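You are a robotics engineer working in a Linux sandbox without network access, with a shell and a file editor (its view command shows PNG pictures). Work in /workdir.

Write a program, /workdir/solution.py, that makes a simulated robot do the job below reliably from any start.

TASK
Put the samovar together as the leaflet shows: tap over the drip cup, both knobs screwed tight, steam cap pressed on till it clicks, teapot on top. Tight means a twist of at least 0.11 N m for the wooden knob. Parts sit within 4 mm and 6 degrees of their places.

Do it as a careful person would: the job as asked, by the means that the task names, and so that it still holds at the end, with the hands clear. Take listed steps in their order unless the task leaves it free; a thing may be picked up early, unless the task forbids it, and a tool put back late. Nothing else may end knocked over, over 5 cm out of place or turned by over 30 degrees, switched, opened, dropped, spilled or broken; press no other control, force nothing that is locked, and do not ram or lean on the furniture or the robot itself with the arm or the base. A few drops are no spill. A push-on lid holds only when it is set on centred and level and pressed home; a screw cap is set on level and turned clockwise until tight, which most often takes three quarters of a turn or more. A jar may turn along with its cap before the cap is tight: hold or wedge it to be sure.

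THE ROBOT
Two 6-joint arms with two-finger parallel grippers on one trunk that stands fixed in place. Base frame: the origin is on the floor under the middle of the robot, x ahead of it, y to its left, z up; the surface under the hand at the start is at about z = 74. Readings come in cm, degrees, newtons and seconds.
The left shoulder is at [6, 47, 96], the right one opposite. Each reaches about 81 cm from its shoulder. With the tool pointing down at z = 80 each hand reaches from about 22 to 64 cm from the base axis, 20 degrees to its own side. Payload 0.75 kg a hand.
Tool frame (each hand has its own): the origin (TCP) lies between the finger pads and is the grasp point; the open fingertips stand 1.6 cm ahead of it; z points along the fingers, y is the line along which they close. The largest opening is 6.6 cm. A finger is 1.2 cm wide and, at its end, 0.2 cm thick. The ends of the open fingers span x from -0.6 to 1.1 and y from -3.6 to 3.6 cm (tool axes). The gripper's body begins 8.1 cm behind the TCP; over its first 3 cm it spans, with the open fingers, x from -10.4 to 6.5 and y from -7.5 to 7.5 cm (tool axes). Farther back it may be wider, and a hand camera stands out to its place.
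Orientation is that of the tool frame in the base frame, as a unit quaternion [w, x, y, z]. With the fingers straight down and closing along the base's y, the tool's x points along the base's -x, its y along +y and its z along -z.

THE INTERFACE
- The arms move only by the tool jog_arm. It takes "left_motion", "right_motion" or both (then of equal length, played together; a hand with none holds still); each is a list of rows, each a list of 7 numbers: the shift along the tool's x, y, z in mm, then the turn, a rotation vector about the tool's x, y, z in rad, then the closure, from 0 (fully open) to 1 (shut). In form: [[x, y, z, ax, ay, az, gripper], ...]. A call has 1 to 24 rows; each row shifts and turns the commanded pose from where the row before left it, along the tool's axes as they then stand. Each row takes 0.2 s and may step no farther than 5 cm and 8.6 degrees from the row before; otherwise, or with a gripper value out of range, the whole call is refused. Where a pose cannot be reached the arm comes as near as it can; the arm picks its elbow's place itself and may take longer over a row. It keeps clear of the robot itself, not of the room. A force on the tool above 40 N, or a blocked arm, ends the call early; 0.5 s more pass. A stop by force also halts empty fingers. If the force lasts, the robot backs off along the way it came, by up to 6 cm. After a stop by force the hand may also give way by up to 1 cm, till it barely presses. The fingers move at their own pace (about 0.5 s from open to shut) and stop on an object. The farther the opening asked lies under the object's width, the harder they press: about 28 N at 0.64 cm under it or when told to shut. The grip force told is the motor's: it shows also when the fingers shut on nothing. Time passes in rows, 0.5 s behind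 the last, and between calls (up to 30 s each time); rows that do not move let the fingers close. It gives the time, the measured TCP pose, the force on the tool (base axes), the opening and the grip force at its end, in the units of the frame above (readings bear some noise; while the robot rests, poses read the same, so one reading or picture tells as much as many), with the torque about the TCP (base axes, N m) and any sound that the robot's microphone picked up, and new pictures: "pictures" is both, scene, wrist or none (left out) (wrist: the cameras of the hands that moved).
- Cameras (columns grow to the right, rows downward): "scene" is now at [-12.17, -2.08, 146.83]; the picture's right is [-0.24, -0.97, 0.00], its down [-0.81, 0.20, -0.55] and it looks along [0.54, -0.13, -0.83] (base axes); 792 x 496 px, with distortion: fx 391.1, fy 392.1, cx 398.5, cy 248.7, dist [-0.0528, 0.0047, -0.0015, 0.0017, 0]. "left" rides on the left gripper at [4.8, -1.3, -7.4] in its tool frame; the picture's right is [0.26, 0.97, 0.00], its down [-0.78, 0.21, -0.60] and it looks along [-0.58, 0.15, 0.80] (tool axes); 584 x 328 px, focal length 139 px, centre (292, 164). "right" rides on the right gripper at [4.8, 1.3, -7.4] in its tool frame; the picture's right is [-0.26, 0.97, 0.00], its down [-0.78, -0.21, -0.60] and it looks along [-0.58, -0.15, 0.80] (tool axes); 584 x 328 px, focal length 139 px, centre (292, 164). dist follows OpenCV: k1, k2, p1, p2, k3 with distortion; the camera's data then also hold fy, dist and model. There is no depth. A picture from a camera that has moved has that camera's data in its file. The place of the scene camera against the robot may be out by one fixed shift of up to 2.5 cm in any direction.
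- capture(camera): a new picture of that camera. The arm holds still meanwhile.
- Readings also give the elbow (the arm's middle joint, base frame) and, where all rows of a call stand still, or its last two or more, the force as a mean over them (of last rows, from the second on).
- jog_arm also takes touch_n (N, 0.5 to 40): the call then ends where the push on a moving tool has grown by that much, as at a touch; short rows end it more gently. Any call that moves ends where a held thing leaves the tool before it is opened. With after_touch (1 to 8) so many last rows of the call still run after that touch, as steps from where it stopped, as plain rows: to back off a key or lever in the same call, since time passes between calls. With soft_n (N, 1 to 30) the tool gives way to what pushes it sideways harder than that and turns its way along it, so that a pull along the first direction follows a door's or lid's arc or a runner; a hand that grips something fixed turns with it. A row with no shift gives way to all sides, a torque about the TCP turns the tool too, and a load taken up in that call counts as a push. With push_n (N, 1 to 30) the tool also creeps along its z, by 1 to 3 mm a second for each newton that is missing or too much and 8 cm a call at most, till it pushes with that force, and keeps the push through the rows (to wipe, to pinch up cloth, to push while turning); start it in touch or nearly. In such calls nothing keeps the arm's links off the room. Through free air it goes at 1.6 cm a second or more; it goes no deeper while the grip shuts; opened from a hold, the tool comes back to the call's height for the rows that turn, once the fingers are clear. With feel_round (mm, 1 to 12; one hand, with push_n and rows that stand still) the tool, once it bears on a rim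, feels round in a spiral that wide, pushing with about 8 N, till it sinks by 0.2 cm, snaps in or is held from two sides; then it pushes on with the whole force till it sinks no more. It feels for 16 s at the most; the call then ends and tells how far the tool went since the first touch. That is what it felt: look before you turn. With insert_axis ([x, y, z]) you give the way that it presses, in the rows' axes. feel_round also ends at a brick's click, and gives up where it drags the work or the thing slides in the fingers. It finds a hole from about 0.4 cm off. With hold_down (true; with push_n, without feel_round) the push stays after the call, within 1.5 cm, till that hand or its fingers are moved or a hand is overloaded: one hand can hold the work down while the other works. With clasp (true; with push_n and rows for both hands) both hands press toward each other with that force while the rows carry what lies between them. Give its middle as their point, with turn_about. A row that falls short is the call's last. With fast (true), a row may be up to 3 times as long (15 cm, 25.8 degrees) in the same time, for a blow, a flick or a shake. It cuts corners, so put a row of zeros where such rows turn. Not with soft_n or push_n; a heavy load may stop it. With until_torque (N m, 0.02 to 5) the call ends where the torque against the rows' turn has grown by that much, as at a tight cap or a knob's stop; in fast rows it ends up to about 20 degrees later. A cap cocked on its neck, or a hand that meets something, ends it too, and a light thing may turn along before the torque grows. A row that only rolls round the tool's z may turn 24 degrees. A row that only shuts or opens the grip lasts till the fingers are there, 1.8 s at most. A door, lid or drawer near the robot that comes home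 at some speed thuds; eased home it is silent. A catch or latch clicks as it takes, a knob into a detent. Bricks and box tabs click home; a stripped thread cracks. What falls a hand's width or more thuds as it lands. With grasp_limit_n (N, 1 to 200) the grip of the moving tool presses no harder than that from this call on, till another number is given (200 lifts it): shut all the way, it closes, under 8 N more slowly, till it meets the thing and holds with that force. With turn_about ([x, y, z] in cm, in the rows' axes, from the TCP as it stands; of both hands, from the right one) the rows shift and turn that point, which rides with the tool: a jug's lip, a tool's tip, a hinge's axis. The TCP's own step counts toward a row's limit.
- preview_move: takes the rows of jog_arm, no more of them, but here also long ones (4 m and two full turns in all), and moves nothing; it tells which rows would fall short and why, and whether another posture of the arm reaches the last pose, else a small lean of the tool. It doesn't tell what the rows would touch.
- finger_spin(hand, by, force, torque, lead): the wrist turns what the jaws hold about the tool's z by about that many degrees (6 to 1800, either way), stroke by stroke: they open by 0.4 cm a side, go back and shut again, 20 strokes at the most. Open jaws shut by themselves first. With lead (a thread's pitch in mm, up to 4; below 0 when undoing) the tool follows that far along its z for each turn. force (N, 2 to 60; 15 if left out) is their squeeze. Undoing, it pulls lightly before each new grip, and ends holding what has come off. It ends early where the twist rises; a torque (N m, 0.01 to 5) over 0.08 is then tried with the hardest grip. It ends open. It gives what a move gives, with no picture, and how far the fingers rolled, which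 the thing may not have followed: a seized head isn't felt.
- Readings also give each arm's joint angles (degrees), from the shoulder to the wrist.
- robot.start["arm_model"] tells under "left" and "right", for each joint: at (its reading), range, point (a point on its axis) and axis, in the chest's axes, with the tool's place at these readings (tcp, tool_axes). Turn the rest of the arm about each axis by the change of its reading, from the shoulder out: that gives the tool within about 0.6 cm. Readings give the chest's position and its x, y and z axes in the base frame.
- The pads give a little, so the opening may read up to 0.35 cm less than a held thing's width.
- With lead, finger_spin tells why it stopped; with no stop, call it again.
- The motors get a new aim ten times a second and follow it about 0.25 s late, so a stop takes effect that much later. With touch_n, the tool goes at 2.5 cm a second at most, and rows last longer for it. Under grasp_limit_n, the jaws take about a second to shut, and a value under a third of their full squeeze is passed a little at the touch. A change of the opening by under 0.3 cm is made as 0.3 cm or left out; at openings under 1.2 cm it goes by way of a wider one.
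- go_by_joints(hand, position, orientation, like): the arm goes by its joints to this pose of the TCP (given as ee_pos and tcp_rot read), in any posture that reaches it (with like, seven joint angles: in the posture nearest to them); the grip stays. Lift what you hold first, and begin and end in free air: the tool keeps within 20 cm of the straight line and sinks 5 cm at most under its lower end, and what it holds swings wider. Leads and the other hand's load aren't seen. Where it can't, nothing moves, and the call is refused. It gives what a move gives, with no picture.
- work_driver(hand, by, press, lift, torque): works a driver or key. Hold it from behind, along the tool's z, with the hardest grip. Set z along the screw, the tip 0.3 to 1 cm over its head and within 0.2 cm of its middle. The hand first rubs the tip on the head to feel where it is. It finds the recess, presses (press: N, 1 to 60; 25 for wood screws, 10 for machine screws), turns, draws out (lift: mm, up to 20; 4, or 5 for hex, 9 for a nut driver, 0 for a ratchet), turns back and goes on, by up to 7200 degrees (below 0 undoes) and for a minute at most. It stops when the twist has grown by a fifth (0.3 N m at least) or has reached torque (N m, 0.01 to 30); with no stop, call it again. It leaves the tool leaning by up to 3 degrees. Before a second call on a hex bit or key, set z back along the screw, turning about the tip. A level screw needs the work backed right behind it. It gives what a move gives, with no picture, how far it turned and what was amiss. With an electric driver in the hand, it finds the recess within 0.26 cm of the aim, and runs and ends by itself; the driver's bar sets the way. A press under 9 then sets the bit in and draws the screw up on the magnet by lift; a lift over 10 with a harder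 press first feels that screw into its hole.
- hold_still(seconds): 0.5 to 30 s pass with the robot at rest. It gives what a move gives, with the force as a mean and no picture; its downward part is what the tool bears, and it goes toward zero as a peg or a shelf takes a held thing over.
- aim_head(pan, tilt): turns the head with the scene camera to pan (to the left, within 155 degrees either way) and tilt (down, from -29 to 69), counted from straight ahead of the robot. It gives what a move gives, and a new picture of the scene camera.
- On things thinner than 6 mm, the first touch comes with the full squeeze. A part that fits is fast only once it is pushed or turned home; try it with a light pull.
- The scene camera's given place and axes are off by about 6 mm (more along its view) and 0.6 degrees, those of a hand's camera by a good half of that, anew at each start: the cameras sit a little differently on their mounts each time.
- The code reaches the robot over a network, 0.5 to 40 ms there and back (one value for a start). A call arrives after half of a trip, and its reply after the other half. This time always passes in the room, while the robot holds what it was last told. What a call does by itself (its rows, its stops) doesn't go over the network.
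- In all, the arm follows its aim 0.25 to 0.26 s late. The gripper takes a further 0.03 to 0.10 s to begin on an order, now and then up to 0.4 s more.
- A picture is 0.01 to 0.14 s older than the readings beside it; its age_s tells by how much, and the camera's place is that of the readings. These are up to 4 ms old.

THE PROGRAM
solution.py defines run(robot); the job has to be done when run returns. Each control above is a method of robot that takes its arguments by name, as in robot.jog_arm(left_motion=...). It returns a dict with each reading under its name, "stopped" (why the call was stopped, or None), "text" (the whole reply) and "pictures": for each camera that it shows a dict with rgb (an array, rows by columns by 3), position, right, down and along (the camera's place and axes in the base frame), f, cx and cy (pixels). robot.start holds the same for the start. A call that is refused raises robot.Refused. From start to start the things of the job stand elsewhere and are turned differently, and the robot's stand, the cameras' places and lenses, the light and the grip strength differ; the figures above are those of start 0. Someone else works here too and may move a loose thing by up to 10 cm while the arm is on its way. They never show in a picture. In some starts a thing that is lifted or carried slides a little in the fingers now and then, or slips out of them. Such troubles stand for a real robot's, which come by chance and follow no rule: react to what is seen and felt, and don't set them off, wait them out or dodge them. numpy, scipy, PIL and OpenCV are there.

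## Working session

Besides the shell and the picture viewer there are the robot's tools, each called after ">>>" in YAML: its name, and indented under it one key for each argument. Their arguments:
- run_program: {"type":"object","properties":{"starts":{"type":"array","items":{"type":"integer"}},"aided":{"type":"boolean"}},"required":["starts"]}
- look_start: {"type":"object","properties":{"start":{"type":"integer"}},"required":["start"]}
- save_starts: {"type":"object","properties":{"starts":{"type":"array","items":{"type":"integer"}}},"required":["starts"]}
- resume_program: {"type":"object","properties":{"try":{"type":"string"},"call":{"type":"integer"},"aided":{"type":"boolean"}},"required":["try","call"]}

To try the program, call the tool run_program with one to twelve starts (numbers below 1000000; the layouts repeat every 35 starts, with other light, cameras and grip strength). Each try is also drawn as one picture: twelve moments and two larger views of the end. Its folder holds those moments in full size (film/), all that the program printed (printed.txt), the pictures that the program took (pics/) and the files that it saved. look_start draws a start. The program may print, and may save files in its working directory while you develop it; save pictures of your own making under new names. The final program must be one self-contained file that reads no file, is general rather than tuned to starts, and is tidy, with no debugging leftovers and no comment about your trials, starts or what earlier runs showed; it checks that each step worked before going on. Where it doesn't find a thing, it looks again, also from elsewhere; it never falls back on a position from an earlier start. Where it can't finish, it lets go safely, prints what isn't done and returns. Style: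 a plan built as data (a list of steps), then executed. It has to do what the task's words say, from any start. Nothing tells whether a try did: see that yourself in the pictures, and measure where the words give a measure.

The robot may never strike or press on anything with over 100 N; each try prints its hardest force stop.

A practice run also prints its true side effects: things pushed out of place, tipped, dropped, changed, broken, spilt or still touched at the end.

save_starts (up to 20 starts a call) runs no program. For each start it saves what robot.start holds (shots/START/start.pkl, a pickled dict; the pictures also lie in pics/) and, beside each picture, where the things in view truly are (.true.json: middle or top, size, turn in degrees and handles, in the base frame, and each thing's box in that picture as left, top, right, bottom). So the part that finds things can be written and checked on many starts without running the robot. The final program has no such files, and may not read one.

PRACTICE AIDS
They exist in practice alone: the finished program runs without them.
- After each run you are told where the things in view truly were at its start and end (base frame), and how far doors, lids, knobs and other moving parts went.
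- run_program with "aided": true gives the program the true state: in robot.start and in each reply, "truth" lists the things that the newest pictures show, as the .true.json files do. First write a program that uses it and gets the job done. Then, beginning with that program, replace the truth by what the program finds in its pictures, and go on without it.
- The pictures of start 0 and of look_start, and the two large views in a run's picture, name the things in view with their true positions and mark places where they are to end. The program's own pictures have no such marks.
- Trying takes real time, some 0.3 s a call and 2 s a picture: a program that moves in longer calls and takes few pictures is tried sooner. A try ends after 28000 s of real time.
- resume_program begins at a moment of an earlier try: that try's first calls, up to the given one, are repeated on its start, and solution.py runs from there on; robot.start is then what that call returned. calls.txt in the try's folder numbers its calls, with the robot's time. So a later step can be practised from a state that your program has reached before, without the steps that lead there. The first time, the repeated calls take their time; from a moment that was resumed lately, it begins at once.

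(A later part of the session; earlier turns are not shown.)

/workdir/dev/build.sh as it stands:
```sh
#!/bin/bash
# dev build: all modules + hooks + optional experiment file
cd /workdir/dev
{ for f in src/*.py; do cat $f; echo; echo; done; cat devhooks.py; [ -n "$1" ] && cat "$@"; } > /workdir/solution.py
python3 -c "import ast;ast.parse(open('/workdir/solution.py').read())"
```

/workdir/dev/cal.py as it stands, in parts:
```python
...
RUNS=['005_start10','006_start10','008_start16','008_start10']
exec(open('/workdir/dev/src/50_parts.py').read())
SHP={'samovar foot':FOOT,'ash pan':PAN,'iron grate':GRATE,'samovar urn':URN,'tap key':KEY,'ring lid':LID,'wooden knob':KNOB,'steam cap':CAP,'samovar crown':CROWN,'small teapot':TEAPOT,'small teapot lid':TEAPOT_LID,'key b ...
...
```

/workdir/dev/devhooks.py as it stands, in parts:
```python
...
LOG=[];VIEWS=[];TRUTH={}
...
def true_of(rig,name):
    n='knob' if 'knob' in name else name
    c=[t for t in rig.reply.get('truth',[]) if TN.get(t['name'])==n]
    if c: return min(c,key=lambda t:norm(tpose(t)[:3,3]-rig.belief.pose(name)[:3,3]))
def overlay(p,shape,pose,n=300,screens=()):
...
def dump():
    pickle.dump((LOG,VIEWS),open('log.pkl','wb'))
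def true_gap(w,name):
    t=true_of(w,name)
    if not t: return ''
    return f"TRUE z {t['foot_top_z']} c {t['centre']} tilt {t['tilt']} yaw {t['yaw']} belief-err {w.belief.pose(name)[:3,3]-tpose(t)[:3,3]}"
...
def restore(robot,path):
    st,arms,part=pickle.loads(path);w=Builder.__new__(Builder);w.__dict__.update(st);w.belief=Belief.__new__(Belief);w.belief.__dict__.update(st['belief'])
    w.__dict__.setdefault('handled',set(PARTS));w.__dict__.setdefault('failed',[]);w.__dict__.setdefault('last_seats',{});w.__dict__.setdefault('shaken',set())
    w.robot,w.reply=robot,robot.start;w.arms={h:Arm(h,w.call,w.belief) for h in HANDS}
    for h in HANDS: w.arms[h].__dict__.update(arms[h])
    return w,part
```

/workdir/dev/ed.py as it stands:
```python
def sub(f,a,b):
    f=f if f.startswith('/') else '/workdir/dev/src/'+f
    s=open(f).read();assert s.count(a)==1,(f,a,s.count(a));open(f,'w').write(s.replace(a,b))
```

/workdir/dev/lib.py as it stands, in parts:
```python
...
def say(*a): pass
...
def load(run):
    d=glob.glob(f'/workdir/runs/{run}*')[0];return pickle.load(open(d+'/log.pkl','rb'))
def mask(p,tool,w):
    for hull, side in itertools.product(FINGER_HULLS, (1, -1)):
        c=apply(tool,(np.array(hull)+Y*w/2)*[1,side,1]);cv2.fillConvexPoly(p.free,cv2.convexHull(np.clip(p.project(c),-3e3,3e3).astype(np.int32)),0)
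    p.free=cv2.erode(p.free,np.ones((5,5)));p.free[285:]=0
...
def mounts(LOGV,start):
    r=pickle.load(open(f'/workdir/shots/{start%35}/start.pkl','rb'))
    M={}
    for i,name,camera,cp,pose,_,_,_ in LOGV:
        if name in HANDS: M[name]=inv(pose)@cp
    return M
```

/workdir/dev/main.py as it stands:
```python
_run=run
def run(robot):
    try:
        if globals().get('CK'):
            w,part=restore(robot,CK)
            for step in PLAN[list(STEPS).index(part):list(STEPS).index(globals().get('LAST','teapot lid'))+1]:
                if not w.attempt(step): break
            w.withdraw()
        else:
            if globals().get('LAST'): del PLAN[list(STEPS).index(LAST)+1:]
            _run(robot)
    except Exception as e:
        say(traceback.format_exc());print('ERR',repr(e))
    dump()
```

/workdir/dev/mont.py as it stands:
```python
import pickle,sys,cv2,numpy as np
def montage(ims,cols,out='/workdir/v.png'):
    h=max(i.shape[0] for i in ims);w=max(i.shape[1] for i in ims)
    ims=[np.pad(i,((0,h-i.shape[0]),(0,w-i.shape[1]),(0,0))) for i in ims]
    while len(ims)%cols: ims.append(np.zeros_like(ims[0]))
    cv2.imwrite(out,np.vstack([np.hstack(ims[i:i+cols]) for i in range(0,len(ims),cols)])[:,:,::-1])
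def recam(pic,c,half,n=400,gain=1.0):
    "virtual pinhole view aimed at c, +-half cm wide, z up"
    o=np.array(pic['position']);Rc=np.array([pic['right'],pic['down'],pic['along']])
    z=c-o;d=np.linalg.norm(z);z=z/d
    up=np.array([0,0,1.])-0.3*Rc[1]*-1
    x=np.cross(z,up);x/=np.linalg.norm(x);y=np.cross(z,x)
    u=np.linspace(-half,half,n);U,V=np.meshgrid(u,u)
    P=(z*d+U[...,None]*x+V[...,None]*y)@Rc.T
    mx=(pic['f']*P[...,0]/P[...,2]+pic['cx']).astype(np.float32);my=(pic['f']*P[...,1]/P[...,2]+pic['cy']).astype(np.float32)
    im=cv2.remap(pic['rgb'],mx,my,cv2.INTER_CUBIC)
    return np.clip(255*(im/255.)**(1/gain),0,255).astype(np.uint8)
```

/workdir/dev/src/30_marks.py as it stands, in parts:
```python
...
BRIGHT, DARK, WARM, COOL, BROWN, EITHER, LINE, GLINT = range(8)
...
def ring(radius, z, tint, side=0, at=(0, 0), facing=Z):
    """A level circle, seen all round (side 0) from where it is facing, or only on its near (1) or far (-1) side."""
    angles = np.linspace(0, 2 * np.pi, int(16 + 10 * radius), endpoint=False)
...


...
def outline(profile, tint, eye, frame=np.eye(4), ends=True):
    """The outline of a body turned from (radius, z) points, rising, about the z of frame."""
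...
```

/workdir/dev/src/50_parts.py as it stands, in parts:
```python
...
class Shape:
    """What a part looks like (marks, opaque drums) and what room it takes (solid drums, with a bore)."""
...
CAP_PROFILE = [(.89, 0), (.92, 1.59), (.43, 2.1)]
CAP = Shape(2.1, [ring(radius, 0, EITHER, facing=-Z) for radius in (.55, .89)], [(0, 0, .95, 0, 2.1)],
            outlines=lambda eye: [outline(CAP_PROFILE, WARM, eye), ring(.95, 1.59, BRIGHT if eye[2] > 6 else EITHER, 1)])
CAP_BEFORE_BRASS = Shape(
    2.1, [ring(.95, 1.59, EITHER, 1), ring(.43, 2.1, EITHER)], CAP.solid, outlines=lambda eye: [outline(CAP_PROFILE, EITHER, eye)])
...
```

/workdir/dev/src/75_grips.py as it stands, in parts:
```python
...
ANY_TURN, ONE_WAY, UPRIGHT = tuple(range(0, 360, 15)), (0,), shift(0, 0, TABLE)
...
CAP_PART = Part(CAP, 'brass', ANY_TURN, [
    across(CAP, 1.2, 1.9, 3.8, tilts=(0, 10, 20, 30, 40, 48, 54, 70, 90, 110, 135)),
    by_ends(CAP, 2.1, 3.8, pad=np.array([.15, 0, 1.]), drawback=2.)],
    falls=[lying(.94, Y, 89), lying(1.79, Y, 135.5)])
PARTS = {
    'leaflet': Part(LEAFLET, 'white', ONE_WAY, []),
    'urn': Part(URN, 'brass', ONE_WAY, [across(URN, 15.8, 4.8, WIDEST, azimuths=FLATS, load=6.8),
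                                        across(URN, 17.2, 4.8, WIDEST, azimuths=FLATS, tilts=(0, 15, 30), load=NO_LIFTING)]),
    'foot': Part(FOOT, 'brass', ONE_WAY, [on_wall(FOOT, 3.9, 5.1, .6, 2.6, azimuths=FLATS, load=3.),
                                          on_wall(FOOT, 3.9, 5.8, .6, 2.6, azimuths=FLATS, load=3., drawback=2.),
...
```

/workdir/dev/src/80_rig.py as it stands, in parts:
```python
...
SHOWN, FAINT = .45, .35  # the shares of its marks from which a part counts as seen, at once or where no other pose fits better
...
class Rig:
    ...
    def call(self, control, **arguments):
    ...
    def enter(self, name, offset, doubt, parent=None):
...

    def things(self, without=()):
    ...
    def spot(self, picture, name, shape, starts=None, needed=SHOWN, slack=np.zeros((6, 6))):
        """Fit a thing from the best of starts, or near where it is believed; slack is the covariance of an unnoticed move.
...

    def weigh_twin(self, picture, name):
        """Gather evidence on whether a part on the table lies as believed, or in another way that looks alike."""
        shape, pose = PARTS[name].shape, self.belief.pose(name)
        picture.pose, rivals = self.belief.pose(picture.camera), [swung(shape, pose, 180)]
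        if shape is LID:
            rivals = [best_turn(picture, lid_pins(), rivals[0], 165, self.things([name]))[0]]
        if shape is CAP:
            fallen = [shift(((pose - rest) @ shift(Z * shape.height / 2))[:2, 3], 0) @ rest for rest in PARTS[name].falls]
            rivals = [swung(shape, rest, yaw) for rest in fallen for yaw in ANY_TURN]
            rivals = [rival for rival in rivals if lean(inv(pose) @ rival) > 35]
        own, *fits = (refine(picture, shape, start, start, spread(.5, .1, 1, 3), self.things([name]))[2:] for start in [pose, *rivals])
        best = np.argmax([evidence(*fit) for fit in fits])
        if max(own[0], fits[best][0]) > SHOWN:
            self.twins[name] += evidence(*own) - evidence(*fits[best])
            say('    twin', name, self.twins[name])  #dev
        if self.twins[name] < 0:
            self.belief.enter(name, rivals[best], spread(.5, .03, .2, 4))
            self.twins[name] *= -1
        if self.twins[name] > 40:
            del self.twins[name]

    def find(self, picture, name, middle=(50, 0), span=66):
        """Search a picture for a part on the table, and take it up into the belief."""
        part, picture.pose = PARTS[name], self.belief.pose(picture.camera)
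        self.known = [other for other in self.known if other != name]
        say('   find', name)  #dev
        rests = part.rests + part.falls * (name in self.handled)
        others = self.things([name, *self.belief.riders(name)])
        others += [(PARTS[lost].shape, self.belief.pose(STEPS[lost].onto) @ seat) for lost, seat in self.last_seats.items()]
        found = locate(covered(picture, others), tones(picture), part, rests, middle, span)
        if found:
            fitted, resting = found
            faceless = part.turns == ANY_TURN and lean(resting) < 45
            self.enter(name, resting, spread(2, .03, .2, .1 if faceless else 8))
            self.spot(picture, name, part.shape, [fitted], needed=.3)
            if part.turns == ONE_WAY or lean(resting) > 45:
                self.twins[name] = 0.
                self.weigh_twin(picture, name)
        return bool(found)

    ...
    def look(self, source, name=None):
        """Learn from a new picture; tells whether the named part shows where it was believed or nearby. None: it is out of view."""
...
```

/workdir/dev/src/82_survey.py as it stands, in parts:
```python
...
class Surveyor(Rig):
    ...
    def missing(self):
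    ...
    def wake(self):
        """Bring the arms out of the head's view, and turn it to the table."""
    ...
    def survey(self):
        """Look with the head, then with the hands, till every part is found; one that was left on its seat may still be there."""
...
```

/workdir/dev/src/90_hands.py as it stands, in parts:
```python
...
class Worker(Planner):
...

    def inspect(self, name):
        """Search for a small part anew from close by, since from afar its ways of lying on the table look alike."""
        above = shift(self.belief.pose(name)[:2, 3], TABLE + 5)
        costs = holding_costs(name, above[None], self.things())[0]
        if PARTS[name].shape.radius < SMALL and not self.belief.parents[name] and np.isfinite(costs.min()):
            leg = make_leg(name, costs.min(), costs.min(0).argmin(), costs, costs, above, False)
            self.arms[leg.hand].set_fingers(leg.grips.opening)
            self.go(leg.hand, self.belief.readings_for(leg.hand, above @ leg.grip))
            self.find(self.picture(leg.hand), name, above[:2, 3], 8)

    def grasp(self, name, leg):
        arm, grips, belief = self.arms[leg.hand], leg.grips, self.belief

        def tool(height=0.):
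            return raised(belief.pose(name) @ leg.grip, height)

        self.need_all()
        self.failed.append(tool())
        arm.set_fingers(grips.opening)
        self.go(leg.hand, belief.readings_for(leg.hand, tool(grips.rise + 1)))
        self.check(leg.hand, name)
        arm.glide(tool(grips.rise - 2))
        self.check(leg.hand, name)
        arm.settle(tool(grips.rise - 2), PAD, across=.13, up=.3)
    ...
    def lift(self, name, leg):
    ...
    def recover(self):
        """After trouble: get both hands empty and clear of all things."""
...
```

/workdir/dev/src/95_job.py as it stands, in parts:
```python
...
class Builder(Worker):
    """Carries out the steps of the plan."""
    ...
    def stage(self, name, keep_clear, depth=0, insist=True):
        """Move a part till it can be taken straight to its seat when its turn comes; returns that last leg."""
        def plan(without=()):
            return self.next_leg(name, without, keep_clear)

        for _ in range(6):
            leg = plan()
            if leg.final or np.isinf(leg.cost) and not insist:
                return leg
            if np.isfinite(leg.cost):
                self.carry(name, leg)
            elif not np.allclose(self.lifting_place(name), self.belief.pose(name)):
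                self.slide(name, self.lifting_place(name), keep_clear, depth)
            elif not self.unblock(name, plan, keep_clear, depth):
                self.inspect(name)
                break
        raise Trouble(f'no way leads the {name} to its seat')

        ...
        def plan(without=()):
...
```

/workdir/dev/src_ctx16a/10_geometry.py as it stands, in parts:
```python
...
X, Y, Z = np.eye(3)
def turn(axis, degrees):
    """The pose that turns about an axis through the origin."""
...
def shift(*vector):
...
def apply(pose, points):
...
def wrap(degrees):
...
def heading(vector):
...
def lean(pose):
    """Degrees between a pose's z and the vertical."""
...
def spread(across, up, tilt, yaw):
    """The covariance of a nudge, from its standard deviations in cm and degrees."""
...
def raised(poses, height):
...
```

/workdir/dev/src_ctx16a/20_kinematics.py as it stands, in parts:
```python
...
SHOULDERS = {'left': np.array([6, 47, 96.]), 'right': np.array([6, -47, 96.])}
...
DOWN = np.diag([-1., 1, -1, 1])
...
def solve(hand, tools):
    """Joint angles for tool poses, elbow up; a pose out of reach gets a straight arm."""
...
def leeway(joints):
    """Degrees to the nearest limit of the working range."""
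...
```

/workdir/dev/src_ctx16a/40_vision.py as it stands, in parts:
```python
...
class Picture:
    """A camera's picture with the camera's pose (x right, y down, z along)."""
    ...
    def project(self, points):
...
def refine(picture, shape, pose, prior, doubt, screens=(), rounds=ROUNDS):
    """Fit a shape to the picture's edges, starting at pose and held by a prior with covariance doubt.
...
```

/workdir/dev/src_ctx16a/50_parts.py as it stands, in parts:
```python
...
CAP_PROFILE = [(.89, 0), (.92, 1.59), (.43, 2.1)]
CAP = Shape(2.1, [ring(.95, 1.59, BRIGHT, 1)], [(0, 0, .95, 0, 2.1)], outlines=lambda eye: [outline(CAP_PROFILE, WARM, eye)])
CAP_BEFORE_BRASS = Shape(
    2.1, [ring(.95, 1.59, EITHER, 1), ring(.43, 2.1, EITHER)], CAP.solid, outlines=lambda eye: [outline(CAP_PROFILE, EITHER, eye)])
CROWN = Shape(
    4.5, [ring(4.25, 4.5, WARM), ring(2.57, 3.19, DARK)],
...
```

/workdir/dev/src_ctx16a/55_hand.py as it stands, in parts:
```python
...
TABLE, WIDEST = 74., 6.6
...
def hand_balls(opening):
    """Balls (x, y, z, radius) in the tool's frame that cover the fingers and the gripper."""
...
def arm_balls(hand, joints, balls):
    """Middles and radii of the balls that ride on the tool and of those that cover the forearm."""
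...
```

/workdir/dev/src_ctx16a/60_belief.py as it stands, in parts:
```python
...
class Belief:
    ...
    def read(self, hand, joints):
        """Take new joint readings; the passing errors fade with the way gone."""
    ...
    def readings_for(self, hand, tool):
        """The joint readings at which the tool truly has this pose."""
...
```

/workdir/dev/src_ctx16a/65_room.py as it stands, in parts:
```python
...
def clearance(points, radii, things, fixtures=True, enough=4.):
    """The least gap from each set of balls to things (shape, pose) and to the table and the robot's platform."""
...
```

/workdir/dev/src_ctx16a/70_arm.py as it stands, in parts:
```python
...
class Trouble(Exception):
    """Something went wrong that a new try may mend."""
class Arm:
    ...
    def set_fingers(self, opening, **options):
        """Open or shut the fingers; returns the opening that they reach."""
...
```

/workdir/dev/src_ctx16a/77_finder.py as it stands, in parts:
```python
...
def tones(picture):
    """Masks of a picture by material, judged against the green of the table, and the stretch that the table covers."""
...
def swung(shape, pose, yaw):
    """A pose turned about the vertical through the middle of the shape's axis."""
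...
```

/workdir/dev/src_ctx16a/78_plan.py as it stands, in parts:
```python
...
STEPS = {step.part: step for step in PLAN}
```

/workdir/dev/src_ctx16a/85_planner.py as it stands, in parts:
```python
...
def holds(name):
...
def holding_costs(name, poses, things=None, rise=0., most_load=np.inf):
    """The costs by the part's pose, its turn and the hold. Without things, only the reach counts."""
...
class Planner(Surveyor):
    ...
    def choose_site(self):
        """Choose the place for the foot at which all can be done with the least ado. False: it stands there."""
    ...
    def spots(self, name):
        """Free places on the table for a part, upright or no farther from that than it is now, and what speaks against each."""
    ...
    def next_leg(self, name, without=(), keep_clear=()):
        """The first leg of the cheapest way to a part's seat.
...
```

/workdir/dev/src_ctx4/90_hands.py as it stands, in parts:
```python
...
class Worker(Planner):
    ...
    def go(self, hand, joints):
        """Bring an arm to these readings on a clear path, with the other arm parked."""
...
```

View /workdir/runs/056_start238/film.png

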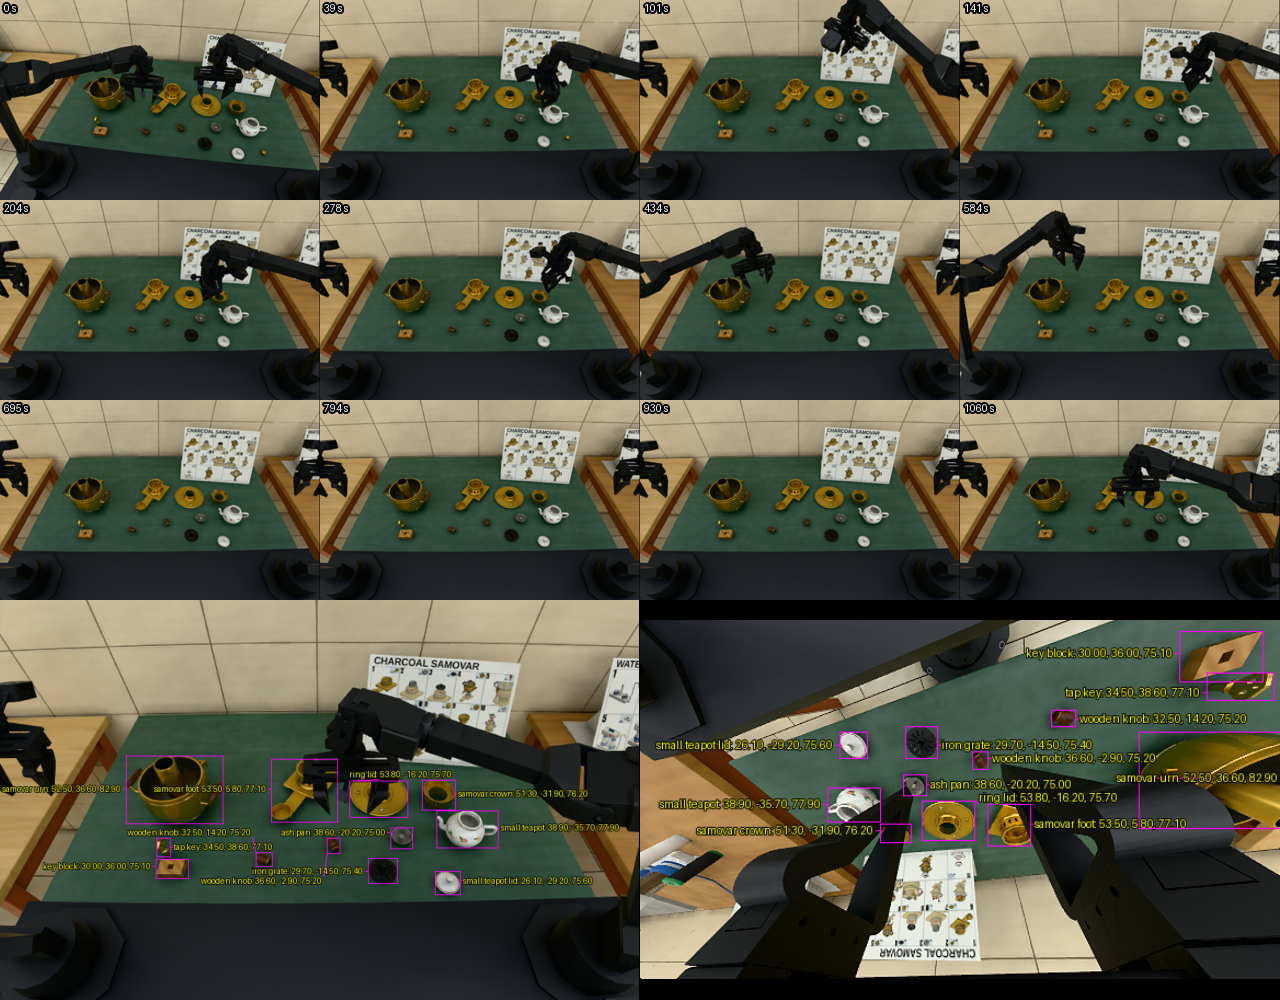

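```bash
cd /workdir/dev; cat > capd.py <<'E'
exec(open('lib.py').read())
D=[]
for run in ('052','056_start235','056_start236','056_start237'):
    L,V=load(run);seen=set();M=mounts(V,0)
    for v in V[::-1]:
        i,name,camera,cp,pose,others,good,share=v
        if name!='steam cap' or i in seen or camera.startswith('scene'): continue
        seen.add(i);h=camera.split()[0];r=L[i-1][2]
        t=[t for t in r['truth'] if t['name']=='steam cap']
        if not t or t[0]['centre'][2]>75.2 or t[0]['tilt']<45 or norm((pose-cp)[:3,3])>22: continue
        if run.endswith('235') and i>50: continue
        p=Picture(r['pictures'][h],cp)
        if h in M: mask(p,cp@inv(M[h]),r[h+'_width'])
        D.append((run[-3:],i,r['pictures'][h],cp,p.free,apply(pose,1.05*Z[None])[0],t[0]['tilt']))
    del L,V
D.sort(key=lambda d:d[:2]);pickle.dump(D,open('capd.pkl','wb'));print(len(D))
E
python3 capd.py; cat > capq.py <<'E'
exec(open('lib.py').read())
D=pickle.load(open('capd.pkl','rb'));ims=[]
C=turn(Z,range(0,360,15))[:,:3,0];HULL=np.vstack([C*r+Z*z for r,z in CAP_PROFILE])
def sil(p,soft,q,o):
    m=np.zeros((256,256),np.uint8);cv2.fillConvexPoly(m,cv2.convexHull(np.rint((p.project(apply(q,HULL))-o+.5)*4-.5).astype(np.int32)),1)
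    return (m*soft).sum()/np.maximum(m,soft).sum()
for run,i,data,cp,free,c,tilt in D:
    p=Picture(data,cp);p.free=free;m=tones(p)
    o=np.rint(p.project(c[None])[0]).astype(int)-32
    rgb=cv2.resize(cv2.getRectSubPix(p.rgb,(64,64),tuple(map(float,o+31.5))),None,fx=4,fy=4)+4
    w=np.log(rgb[...,0]/rgb[...,2]);w-=np.median(w);soft=((w>.3)&(rgb[...,0]>25)).astype(np.uint8)
    n,lab=cv2.connectedComponents(soft);soft=(lab==np.bincount(lab[100:156,100:156].ravel())[1:].argmax()+1)*1.
    F=[]
    for rest in CAP_PART.rests+CAP_PART.falls:
        for yaw in range(0,360 if lean(rest)>1 else 1,15):
            s=shift(c[:2],0)@turn(Z,yaw)@shift(-apply(rest,1.05*Z[None])[0,:2],0)@rest
            q,_,sh,seen=refine(p,CAP,s,s,spread(1,.1,1.5,8));F.append((sil(p,soft,q,o),sh,lean(rest),heading(q[:3,2]),q,seen))
    out=''
    for key in (lambda f:f[0],lambda f:f[1],lambda f:3*f[0]+f[1]):
        b=max(F,key=key);s=max([f for f in F if lean(inv(b[4])@f[4])>35],key=key);out+=f' | {b[2]:.0f} {b[3]:.0f} {key(b):.2f} > {s[2]:.0f} {s[3]:.0f} {key(s):.2f}'
    print(run,i,tilt,out)
    im=overlay(p,CAP,b[4],200,[]);cv2.putText(im,f'{run} {i} {tilt} {b[2]:.0f} {b[3]:.0f}',(2,12),0,.45,(255,255,255));ims.append(im)
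montage(ims,7)
E
python3 capq.py
```

```text
27
052 920 93  | 136 -106 0.90 > 89 -87 0.87 | 89 -105 0.53 > 89 171 0.50 | 89 -105 3.12 > 136 -106 3.11
052 924 93  | 136 -115 0.88 > 89 -93 0.87 | 89 -101 0.67 > 136 -115 0.53 | 89 -101 3.26 > 136 -115 3.17
052 926 93  | 89 -93 0.89 > 136 -110 0.88 | 89 -98 0.68 > 136 -118 0.52 | 89 -93 3.33 > 136 -110 3.15
052 950 137  | 136 98 0.91 > 89 -86 0.87 | 136 91 0.65 > 89 4 0.55 | 136 91 3.36 > 89 -86 2.99
052 957 137  | 0 -152 0.84 > 89 135 0.83 | 136 120 0.53 > 89 22 0.44 | 136 123 3.00 > 0 -152 2.94
052 959 137  | 136 98 0.94 > 136 -7 0.85 | 136 98 0.64 > 89 -88 0.48 | 136 98 3.46 > 89 104 2.94
235 49 137  | 136 -132 0.87 > 136 42 0.84 | 136 -132 0.67 > 89 -135 0.66 | 136 -132 3.27 > 89 -135 3.16
236 100 93  | 89 -79 0.90 > 136 120 0.89 | 89 99 0.61 > 89 -79 0.53 | 89 99 3.27 > 89 -79 3.24
236 102 93  | 136 138 0.89 > 89 -79 0.88 | 89 96 0.60 > 89 -80 0.56 | 89 -80 3.20 > 89 98 3.12
236 109 93  | 89 102 0.89 > 136 -80 0.86 | 89 -78 0.57 > 136 104 0.54 | 89 102 3.19 > 136 104 3.07
236 111 93  | 89 102 0.86 > 136 -85 0.83 | 89 -79 0.66 > 0 36 0.50 | 89 102 3.07 > 89 -79 2.99
236 133 90  | 89 -110 0.91 > 136 63 0.85 | 89 -115 0.61 > 89 65 0.57 | 89 -115 3.33 > 136 63 3.07
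236 139 90  | 89 -102 0.89 > 89 60 0.87 | 89 -113 0.61 > 0 -69 0.58 | 89 -113 3.20 > 89 60 2.93
236 144 90  | 136 54 0.88 > 89 89 0.82 | 89 67 0.65 > 0 18 0.46 | 136 54 3.08 > 89 89 2.82
236 150 90  | 89 -114 0.90 > 89 68 0.88 | 89 68 0.62 > 89 -22 0.53 | 89 68 3.27 > 89 -114 3.16
236 152 90  | 89 -113 0.93 > 89 67 0.86 | 89 69 0.65 > 89 -110 0.62 | 89 -110 3.39 > 89 67 3.21
237 44 90  | 136 -87 0.88 > 89 99 0.87 | 89 -86 0.67 > 89 99 0.61 | 89 99 3.22 > 136 -87 3.04
237 49 90  | 89 91 0.89 > 136 -92 0.84 | 89 91 0.58 > 136 -92 0.52 | 89 91 3.24 > 136 -92 3.04
237 51 90  | 89 94 0.89 > 136 105 0.89 | 89 94 0.61 > 136 -92 0.50 | 89 94 3.29 > 136 105 3.15
237 56 90  | 136 94 0.90 > 89 88 0.89 | 89 83 0.53 > 89 -179 0.47 | 89 88 3.20 > 136 94 3.14
237 58 90  | 89 92 0.89 > 136 104 0.89 | 89 92 0.61 > 136 110 0.50 | 89 92 3.28 > 136 104 3.15
237 77 137  | 136 176 0.90 > 0 44 0.87 | 136 176 0.76 > 89 176 0.49 | 136 176 3.46 > 89 176 3.07
237 83 137  | 136 1 0.83 > 89 177 0.82 | 0 -115 0.64 > 136 167 0.56 | 136 19 3.01 > 136 -179 3.01
237 85 137  | 89 179 0.85 > 89 -4 0.85 | 0 -31 0.56 > 136 133 0.51 | 136 179 3.02 > 89 -4 2.98
237 105 92  | 89 -12 0.91 > 0 16 0.90 | 89 165 0.53 > 0 16 0.52 | 89 -12 3.25 > 0 16 3.22
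237 112 92  | 89 -9 0.91 > 0 -11 0.84 | 89 -14 0.57 > 0 -11 0.49 | 89 -14 3.29 > 0 -11 3.00
237 114 92  | 89 167 0.90 > 89 -10 0.90 | 89 -14 0.65 > 89 167 0.57 | 89 -14 3.33 > 89 167 3.28
```

View /workdir/v.png

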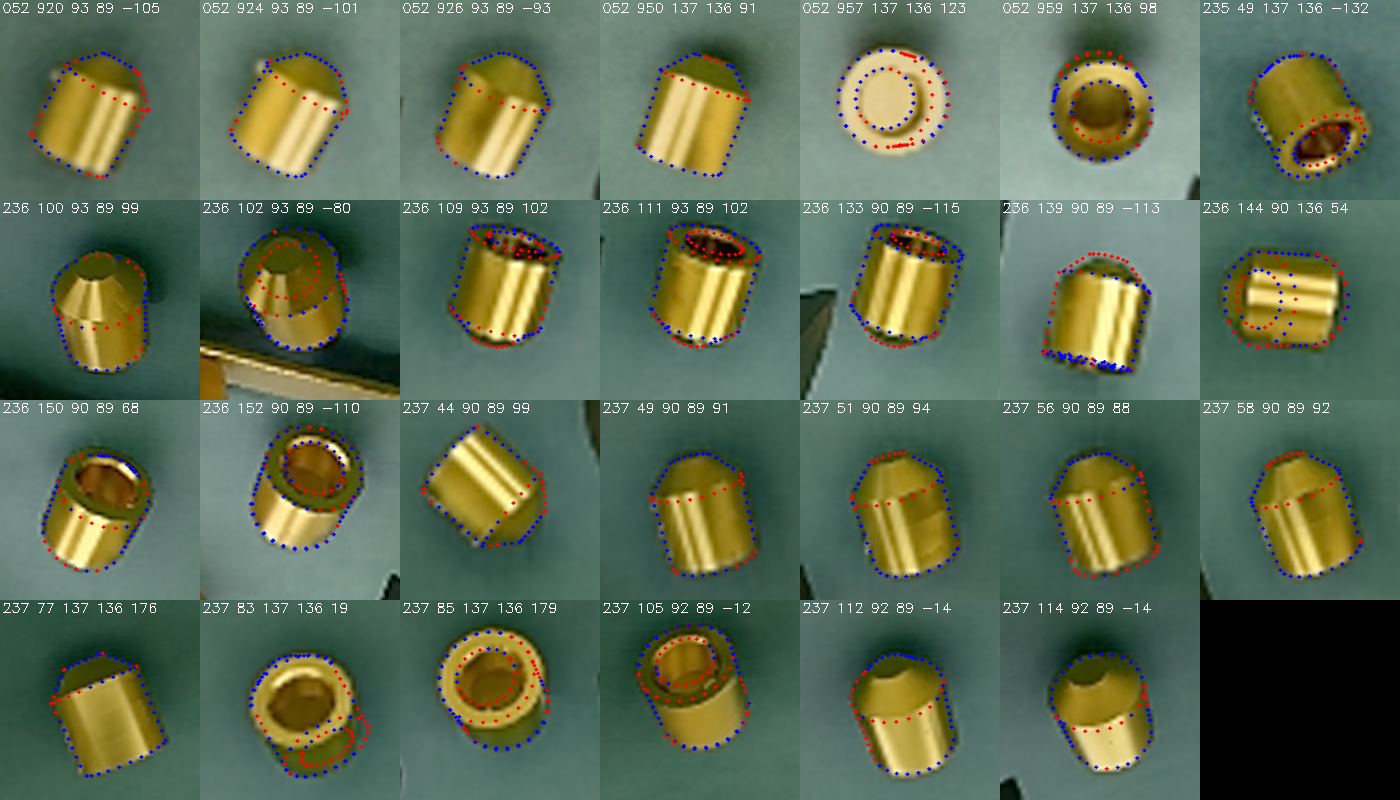

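```bash
cd /workdir/dev; sed -i "s/for run in ('052',/for run in ('054','055','052',/; s/ or t\[0\]\['tilt'\]<45//" capd.py; python3 capd.py; cat > capq.py <<'E'
exec(open('lib.py').read())
D={d[:2]:d for d in pickle.load(open('capd.pkl','rb'))}
print([k for k,d in D.items() if d[-1]<45])
G=[('052',(920,924,926),89,-95),('052',(950,957,959),136,95),('236',(100,102,109),89,100),('236',(133,139,144),89,-113),('236',(144,150,152),89,-113),('237',(44,49,58),89,92),('237',(77,83,85),136,177),('237',(105,112,114),89,-12)]
U=[k for k,d in D.items() if d[-1]<45]
for r in ('054','055','236','237'): G.append((r,[k[1] for k in U if k[0]==r][:3],0,0))
def mk(z=1.59,bore=.55,tb=EITHER,rim=1,top=0,prof=CAP_PROFILE,r=.95,ot=WARM):
    return Shape(2.1,[ring(bore,0,tb,facing=-Z),ring(r,z,EITHER,1)]+[ring(.89,0,EITHER,facing=-Z)]*rim+[ring(prof[-1][0],2.1,EITHER)]*top,CAP.solid,outlines=lambda eye:[outline(prof,ot,eye)])
P={}
def test(S):
    out=[]
    for run,ii,tl,ty in G:
        T=0
        for i in ii:
            _,_,data,cp,free,c,tilt=D[run,i]
            if (run,i) not in P: P[run,i]=Picture(data,cp);P[run,i].free=free
            st=[shift(c[:2],0)@turn(Z,yaw)@shift(-apply(rest,1.05*Z[None])[0,:2],0)@rest for rest in CAP_PART.rests+CAP_PART.falls for yaw in range(0,360 if lean(rest)>1 else 1,20)]
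            T=T+np.array([refine(P[run,i],S,s,s,spread(.5,.1,1,4))[2] for s in st])/len(ii)
        ok=np.array([abs(lean(s)-tl)<5 and (tl==0 or abs(wrap(heading(s[:3,2])-ty))<32) for s in st])
        out.append((T[ok].max(),T[ok].max()-T[~ok].max()))
    return ' '.join(f'{a*100:.0f}/{b*100:+.0f}' for a,b in out)
for kw in ({},dict(z=1.68),dict(z=1.68,top=1),dict(z=1.68,top=1,rim=0,bore=.58),dict(z=1.64,r=.9,top=1,bore=.58,prof=[(.89,0),(.9,1.62),(.38,2.08)]),dict(z=1.68,r=.9,top=1,bore=.58,tb=DARK,prof=[(.89,0),(.9,1.62),(.38,2.08)])): print(kw,'\n   ',test(mk(**kw)),flush=True)
pose=shift(28.1,-36,0)@turn(Z,-132)@shift(-apply(CAP_PART.falls[1],1.05*Z[None])[0,:2],0)@CAP_PART.falls[1]
print(holding_costs('steam cap',pose[None])[0].min(0).round(1))
E
time python3 capq.py
```

```text
58
[('054', 747), ('054', 749), ('054', 775), ('054', 777), ('054', 802), ('054', 804), ('054', 829), ('054', 831), ('054', 854), ('054', 856), ('055', 736), ('055', 738), ('055', 756), ('055', 758), ('055', 778), ('055', 780), ('055', 799), ('055', 801), ('055', 820), ('055', 822), ('235', 21), ('235', 23), ('236', 21), ('236', 23), ('236', 42), ('236', 47), ('236', 49), ('236', 75), ('236', 77), ('237', 20), ('237', 22)]
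{} 
    62/+14 46/+3 58/+2 52/+1 48/-19 56/+10 61/+16 57/+3 69/+26 79/+38 75/+30 79/+32
{'z': 1.68} 
    67/+19 60/+15 61/+6 52/-3 49/-19 50/+5 60/+15 60/+5 68/+22 77/+34 75/+31 77/+32
{'z': 1.68, 'top': 1} 
    54/+6 49/+6 56/+4 52/+1 49/-12 39/-6 60/+15 56/+3 71/+25 74/+33 66/+17 70/+18
{'z': 1.68, 'top': 1, 'rim': 0, 'bore': 0.58} 
    54/+3 50/+7 57/+5 52/+2 52/-8 39/-13 60/+10 59/+6 71/+21 74/+33 66/+17 70/+18
{'z': 1.64, 'r': 0.9, 'top': 1, 'bore': 0.58, 'prof': [(0.89, 0), (0.9, 1.62), (0.38, 2.08)]} 
    58/+7 51/+6 55/+1 55/+5 52/-13 43/-3 61/+14 56/+7 61/+13 68/+24 60/+11 64/+11
{'z': 1.68, 'r': 0.9, 'top': 1, 'bore': 0.58, 'tb': 1, 'prof': [(0.89, 0), (0.9, 1.62), (0.38, 2.08)]} 
    63/+21 48/+4 53/-1 52/+5 45/-17 43/-3 58/+10 53/+4 59/+12 66/+22 59/+10 64/+11
[inf inf inf inf inf inf inf inf inf inf inf inf inf inf inf inf inf inf inf inf inf inf inf 0.9 inf inf inf inf inf inf inf inf inf inf inf inf inf inf inf inf inf inf inf 0.6 inf inf]
real	0m38.730s
user	0m38.699s
sys	0m0.228s
```

```bash
cd /workdir/dev; python3 - <<'E'
s=open('capq.py').read()
s=s[:s.index('for kw in (')].replace('def test(S):','def test(S,sz=.1,show=None):').replace('spread(.5,.1,1,4)','spread(.5,sz,1,4)')
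s+='''
for kw,sz in ((dict(z=1.68),.6),(dict(z=1.68,r=.9),.6),(dict(z=1.64,r=.88,prof=[(.86,0),(.87,1.62),(.4,2.1)]),.1),(dict(z=1.64,r=.88,prof=[(.86,0),(.87,1.62),(.4,2.1)]),.6),(dict(z=1.64,r=.9,ot=EITHER),.1),(dict(z=1.64,r=.9,ot=EITHER),.6)): print(kw,sz,'\\n   ',test(mk(**kw),sz),flush=True)
S=mk(z=1.68);ims=[]
for yaw in (-113,67):
  for i in (133,139,144,150,152):
    _,_,data,cp,free,c,tilt=D['236',i];rest=CAP_PART.falls[0];s=shift(c[:2],0)@turn(Z,yaw)@shift(-apply(rest,1.05*Z[None])[0,:2],0)@rest
    q,_,sh,_=refine(P['236',i],S,s,s,spread(.5,.1,1,4));im=overlay(P['236',i],S,q,260,[]);cv2.putText(im,f'{i} {yaw} {sh:.2f}',(2,12),0,.45,(255,255,255));ims.append(im)
montage(ims,5)
'''
open('capq2.py','w').write(s)
E
python3 capq2.py
```

```text
[('054', 747), ('054', 749), ('054', 775), ('054', 777), ('054', 802), ('054', 804), ('054', 829), ('054', 831), ('054', 854), ('054', 856), ('055', 736), ('055', 738), ('055', 756), ('055', 758), ('055', 778), ('055', 780), ('055', 799), ('055', 801), ('055', 820), ('055', 822), ('235', 21), ('235', 23), ('236', 21), ('236', 23), ('236', 42), ('236', 47), ('236', 49), ('236', 75), ('236', 77), ('237', 20), ('237', 22)]
{'z': 1.68} 0.6 
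    76/+23 72/+24 61/+5 53/-6 49/-25 75/+27 61/+15 61/+7 69/+23 79/+32 79/+34 79/+33
{'z': 1.68, 'r': 0.9} 0.6 
    77/+24 72/+24 62/+3 54/-7 51/-22 76/+29 62/+15 64/+12 63/+15 70/+23 75/+29 71/+25
{'z': 1.64, 'r': 0.88, 'prof': [(0.86, 0), (0.87, 1.62), (0.4, 2.1)]} 0.1 
    72/+20 62/+21 52/-6 56/+0 47/-17 67/+18 60/+14 64/+3 59/+11 70/+28 48/+5 51/+5
{'z': 1.64, 'r': 0.88, 'prof': [(0.86, 0), (0.87, 1.62), (0.4, 2.1)]} 0.6 
    73/+20 73/+28 65/+4 56/-1 56/-8 68/+18 66/+20 67/+9 64/+17 70/+23 75/+30 72/+22
{'z': 1.64, 'r': 0.9, 'ot': 5} 0.1 
    38/-9 48/+2 45/-6 42/-14 42/-15 31/-11 53/+9 47/+4 55/+9 62/+16 62/+19 59/+17
{'z': 1.64, 'r': 0.9, 'ot': 5} 0.6 
    48/-2 58/+8 49/-5 45/-13 46/-14 38/-8 61/+16 49/+1 58/+15 64/+16 71/+25 68/+23
```

View /workdir/v.png

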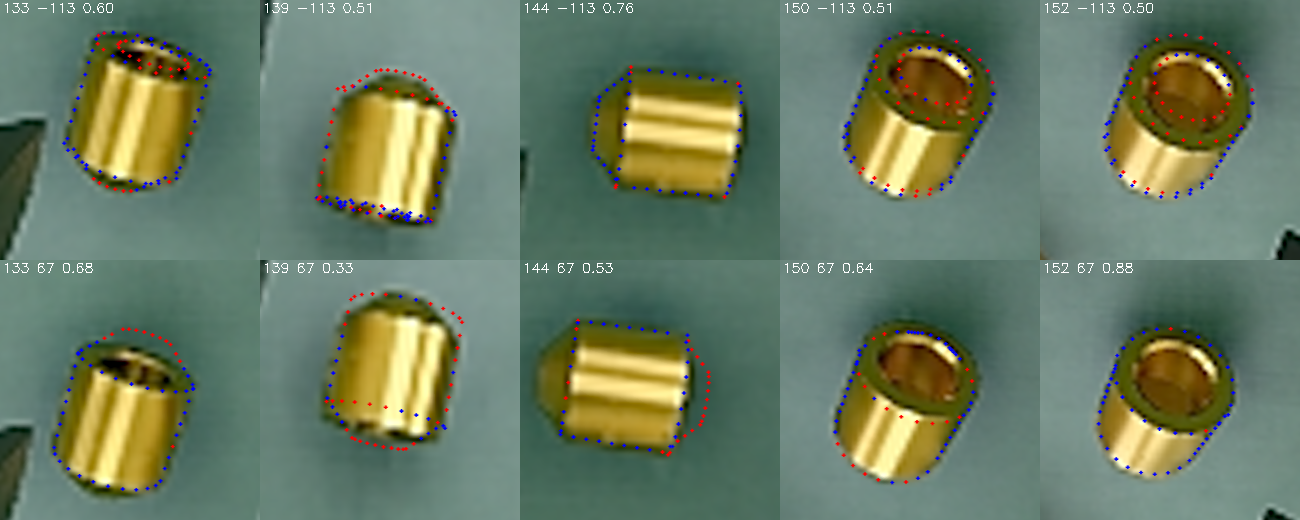

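```bash
cd /workdir/dev; cat > e_.py <<'E'
from ed import sub
sub('50_parts.py','''CAP = Shape(2.1, [ring(radius, 0, EITHER, facing=-Z) for radius in (.55, .89)], [(0, 0, .95, 0, 2.1)],
            outlines=lambda eye: [outline(CAP_PROFILE, WARM, eye), ring(.95, 1.59, BRIGHT if eye[2] > 6 else EITHER, 1)])
''','''CAP = Shape(2.1, [ring(.95, 1.59, BRIGHT, 1)], [(0, 0, .95, 0, 2.1)], outlines=lambda eye: [outline(CAP_PROFILE, WARM, eye)])
FALLEN_CAP = Shape(
    2.1, [ring(.92, 1.67, EITHER, 1), ring(.58, 0, EITHER, facing=-Z), ring(.89, 0, EITHER, facing=-Z)], CAP.solid, outlines=CAP.outlines)
''')
s=open('src_ctx16a/80_rig.py').read();n=open('src/80_rig.py').read()
f=lambda s:s[s.index('    def weigh_twin'):s.index('    def find(')]
sub('80_rig.py',f(n),f(s))
sub('80_rig.py','if part.turns == ONE_WAY or lean(resting) > 45:','if part.turns == ONE_WAY or lean(resting) > 45 and part.shape is not CAP:')
n=open('src/90_hands.py').read()
sub('90_hands.py',n[n.index('    def inspect'):n.index('    def grasp')],'''    def inspect(self, name):
        """Look down on a cap from three sides, since in one picture its ways of lying on the table are much alike."""
        part, middle, merits = PARTS[name], shift(Z * CAP.height / 2), 0
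        above = shift((self.belief.pose(name) @ middle)[:2, 3], TABLE + 5)
        costs = holding_costs(name, above[None], self.things())[0]
        for rows in np.split(np.arange(len(costs)), 3):
            row = rows[costs[rows].min(1).argmin()]
            hand, grips, tool = holds(name)[costs[row].argmin()]
            if np.isinf(costs[row].min()):
                continue
            self.arms[hand].set_fingers(grips.opening)
            self.go(hand, self.belief.readings_for(hand, above @ turn(Z, part.turns[row]) @ tool))
            picture = self.picture(hand)
            if not self.find(picture, name, above[:2, 3], 8):
                raise Trouble(f'the {name} does not show where it was')
            poses = [shift(((self.belief.pose(name) - rest) @ middle)[:2, 3], 0) @ rest for rest in part.rests + part.falls]
            poses = poses[:1] + [swung(CAP, pose, yaw) for pose in poses[1:] for yaw in ANY_TURN]
            merits += np.array([refine(picture, FALLEN_CAP, pose, pose, spread(.5, .6, 1, 4))[2] for pose in poses])
            self.enter(name, poses[merits.argmax()], spread(.5, .03, .2, 8 if merits.argmax() else .1))
            self.spot(picture, name, FALLEN_CAP, needed=FAINT)
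            say('  inspected', *[(round(lean(poses[k])), round(heading(poses[k][:3, 2])), merits[k].round(2)) for k in np.argsort(-merits)[:5]], true_gap(self, name))  #dev

''')
sub('95_job.py','''                self.inspect(name)
                break
''','''                break
''')
sub('95_job.py','''        for _ in range(6):
            leg = plan()
''','''        for _ in range(6):
            if PARTS[name].shape is CAP and name in self.handled and not self.belief.parents[name]:
                self.inspect(name)
            leg = plan()
''')
E
python3 e_.py; ./g.sh 056_start235 37 54 'steam cap' 'inch|dip |pins|TURN|    turn|settle|twin [^s]|  find|locate -1' | cut -c1-130
cat > cq5.py <<'E'
exec(open('lib.py').read())
class R:
    start={}
import re
d='/workdir/runs/051_start235'
c=[c for c,n in re.findall(r'\[(\d+)\] STEP (.*) t ',open(d+'/say.txt').read()) if n=='steam cap'][0]
w,_=restore(R,open(f'{d}/ck{c}.pkl','rb').read());n='steam cap'
for rest in CAP_PART.falls:
  o=[]
  for yaw in range(-132,228,60):
    w.belief.offsets[n]=shift(28.1,-36,0)@turn(Z,yaw)@shift(-apply(rest,1.05*Z[None])[0,:2],0)@rest
    o.append((w.next_leg(n).cost.__round__(1),w.next_leg(n,['teapot','teapot lid']).cost.__round__(1)))
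  print(*[f'{a}/{b}' for a,b in o])
E
python3 cq5.py
```

```text
[41] SOUND heard: thud
[46] locate 0.73 0.45 [28.77 -35.36 74.]
[46] locate 0.92 0.73 [29.47 -35.3 74.94]
[46] locate 0.90 0.70 [28.7 -34.96 75.79]
[46] spot steam cap ok d89 sh0.72 n57/57 sur0.0 [0.01 -0.02 0.01] [-0. 0. -1.2] tf [-1.87 -0.15 0.82] yaw 115 tilt 137
[46] twin steam cap -12.077382344546923
[49] locate 0.84 0.46 [28.28 -35.88 74.]
[49] locate 0.94 0.67 [29.08 -34.95 74.95]
[49] locate 0.88 0.68 [28.74 -35.17 75.78]
[49] spot steam cap ok d14 sh0.67 n57/57 sur0.0 [-0. -0. 0.03] [-0. 0. -0.4] tf [-1.46 -0.52 0.8] yaw 89 tilt 137
[49] twin steam cap -12.465006526607787
[49] TROUBLE no way leads the steam cap to its seat
[53] locate 0.84 0.47 [28.24 -35.85 73.99]
[53] locate 0.95 0.65 [29.04 -34.91 74.95]
[53] locate 0.89 0.69 [28.64 -35.11 75.78]
[53] spot steam cap ok d15 sh0.64 n57/57 sur0.0 [-0.01 0.01 0.03] [-0.1 0.1 0.6] tf [-1.42 -0.57 0.8] yaw 86 tilt 137
[53] twin steam cap -13.234941008947374
[53] TROUBLE no way leads the steam cap to its seat
inf/9.2 3.9/3.8 9.4/3.5 14.8/3.5 9.6/9.5 9.4/9.1
inf/inf inf/inf 14.8/11.0 inf/inf inf/inf 19.5/15.7
```

```bash
cd /workdir/dev; cat > drop.py <<'E'
_whole=_run
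def _run(robot):
    if not any(t['name']=='samovar foot' and round(t['centre'][0],1) in (42.0,49.0) and round(t['centre'][1],1) in (8.9,10.6) for t in robot.start['truth']): return _whole(robot)
    w=Builder(robot);w.wake();w.survey();w.choose_site();RNG=np.random.default_rng(int(robot.start['left_ee_pos'][0]*100))
    name='steam cap'
    for k in range(5):
        for tries in range(5):
            try:
                w.recover()
                if w.missing(): w.survey()
                leg=w.stage(name,[]);w.grasp(name,leg);w.lift(name,leg);arm=w.arms[leg.hand]
                t=true_of(w,name);print('IN HAND',len(LOG),t and t['tilt'],round(lean(w.belief.pose(name))))
                w.go(leg.hand,w.belief.readings_for(leg.hand,raised(leg.goal,STEPS[name].depth+2.5)@inv(w.belief.offsets[name])))
                w.look(leg.hand);t=true_of(w,name);print('AT SEAT',len(LOG),t and t['tilt'])
                if k==4: return
                S,c=w.spots(name);c=c+norm(S[:,:2,3]-[44,np.sign(SHOULDERS[leg.hand][1])*25],axis=1)/8;G=shift(S[c.argmin()][:2,3],RNG.uniform(86,92))
                T=[G@turn(Z,z)@turn(Y,a)@DOWN for z in range(0,360,45) for a in (-60,-30,0,30,60)];T=[t for t in T if leeway(solve(leg.hand,t))>5 and lean(t@inv(leg.grip))>55 and clearance(*arm_balls(leg.hand,solve(leg.hand,t),hand_balls(5)),w.things([name]))>2]
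                w.go(leg.hand,w.belief.readings_for(leg.hand,T[RNG.integers(len(T))]))
                arm.set_fingers(5);w.call('hold_still',seconds=2);w.held=None
                w.picture('scene');t=true_of(w,name);print(' fell',t and (t['centre'],t['tilt']))
                break
            except Trouble as e:
                say('TROUBLE',e);print(len(LOG),e)
                if 'not in sight' in str(e): return
        else: return
E
cp drop.py last.py; ./build.sh main.py last.py
```

```text
(no output)
```

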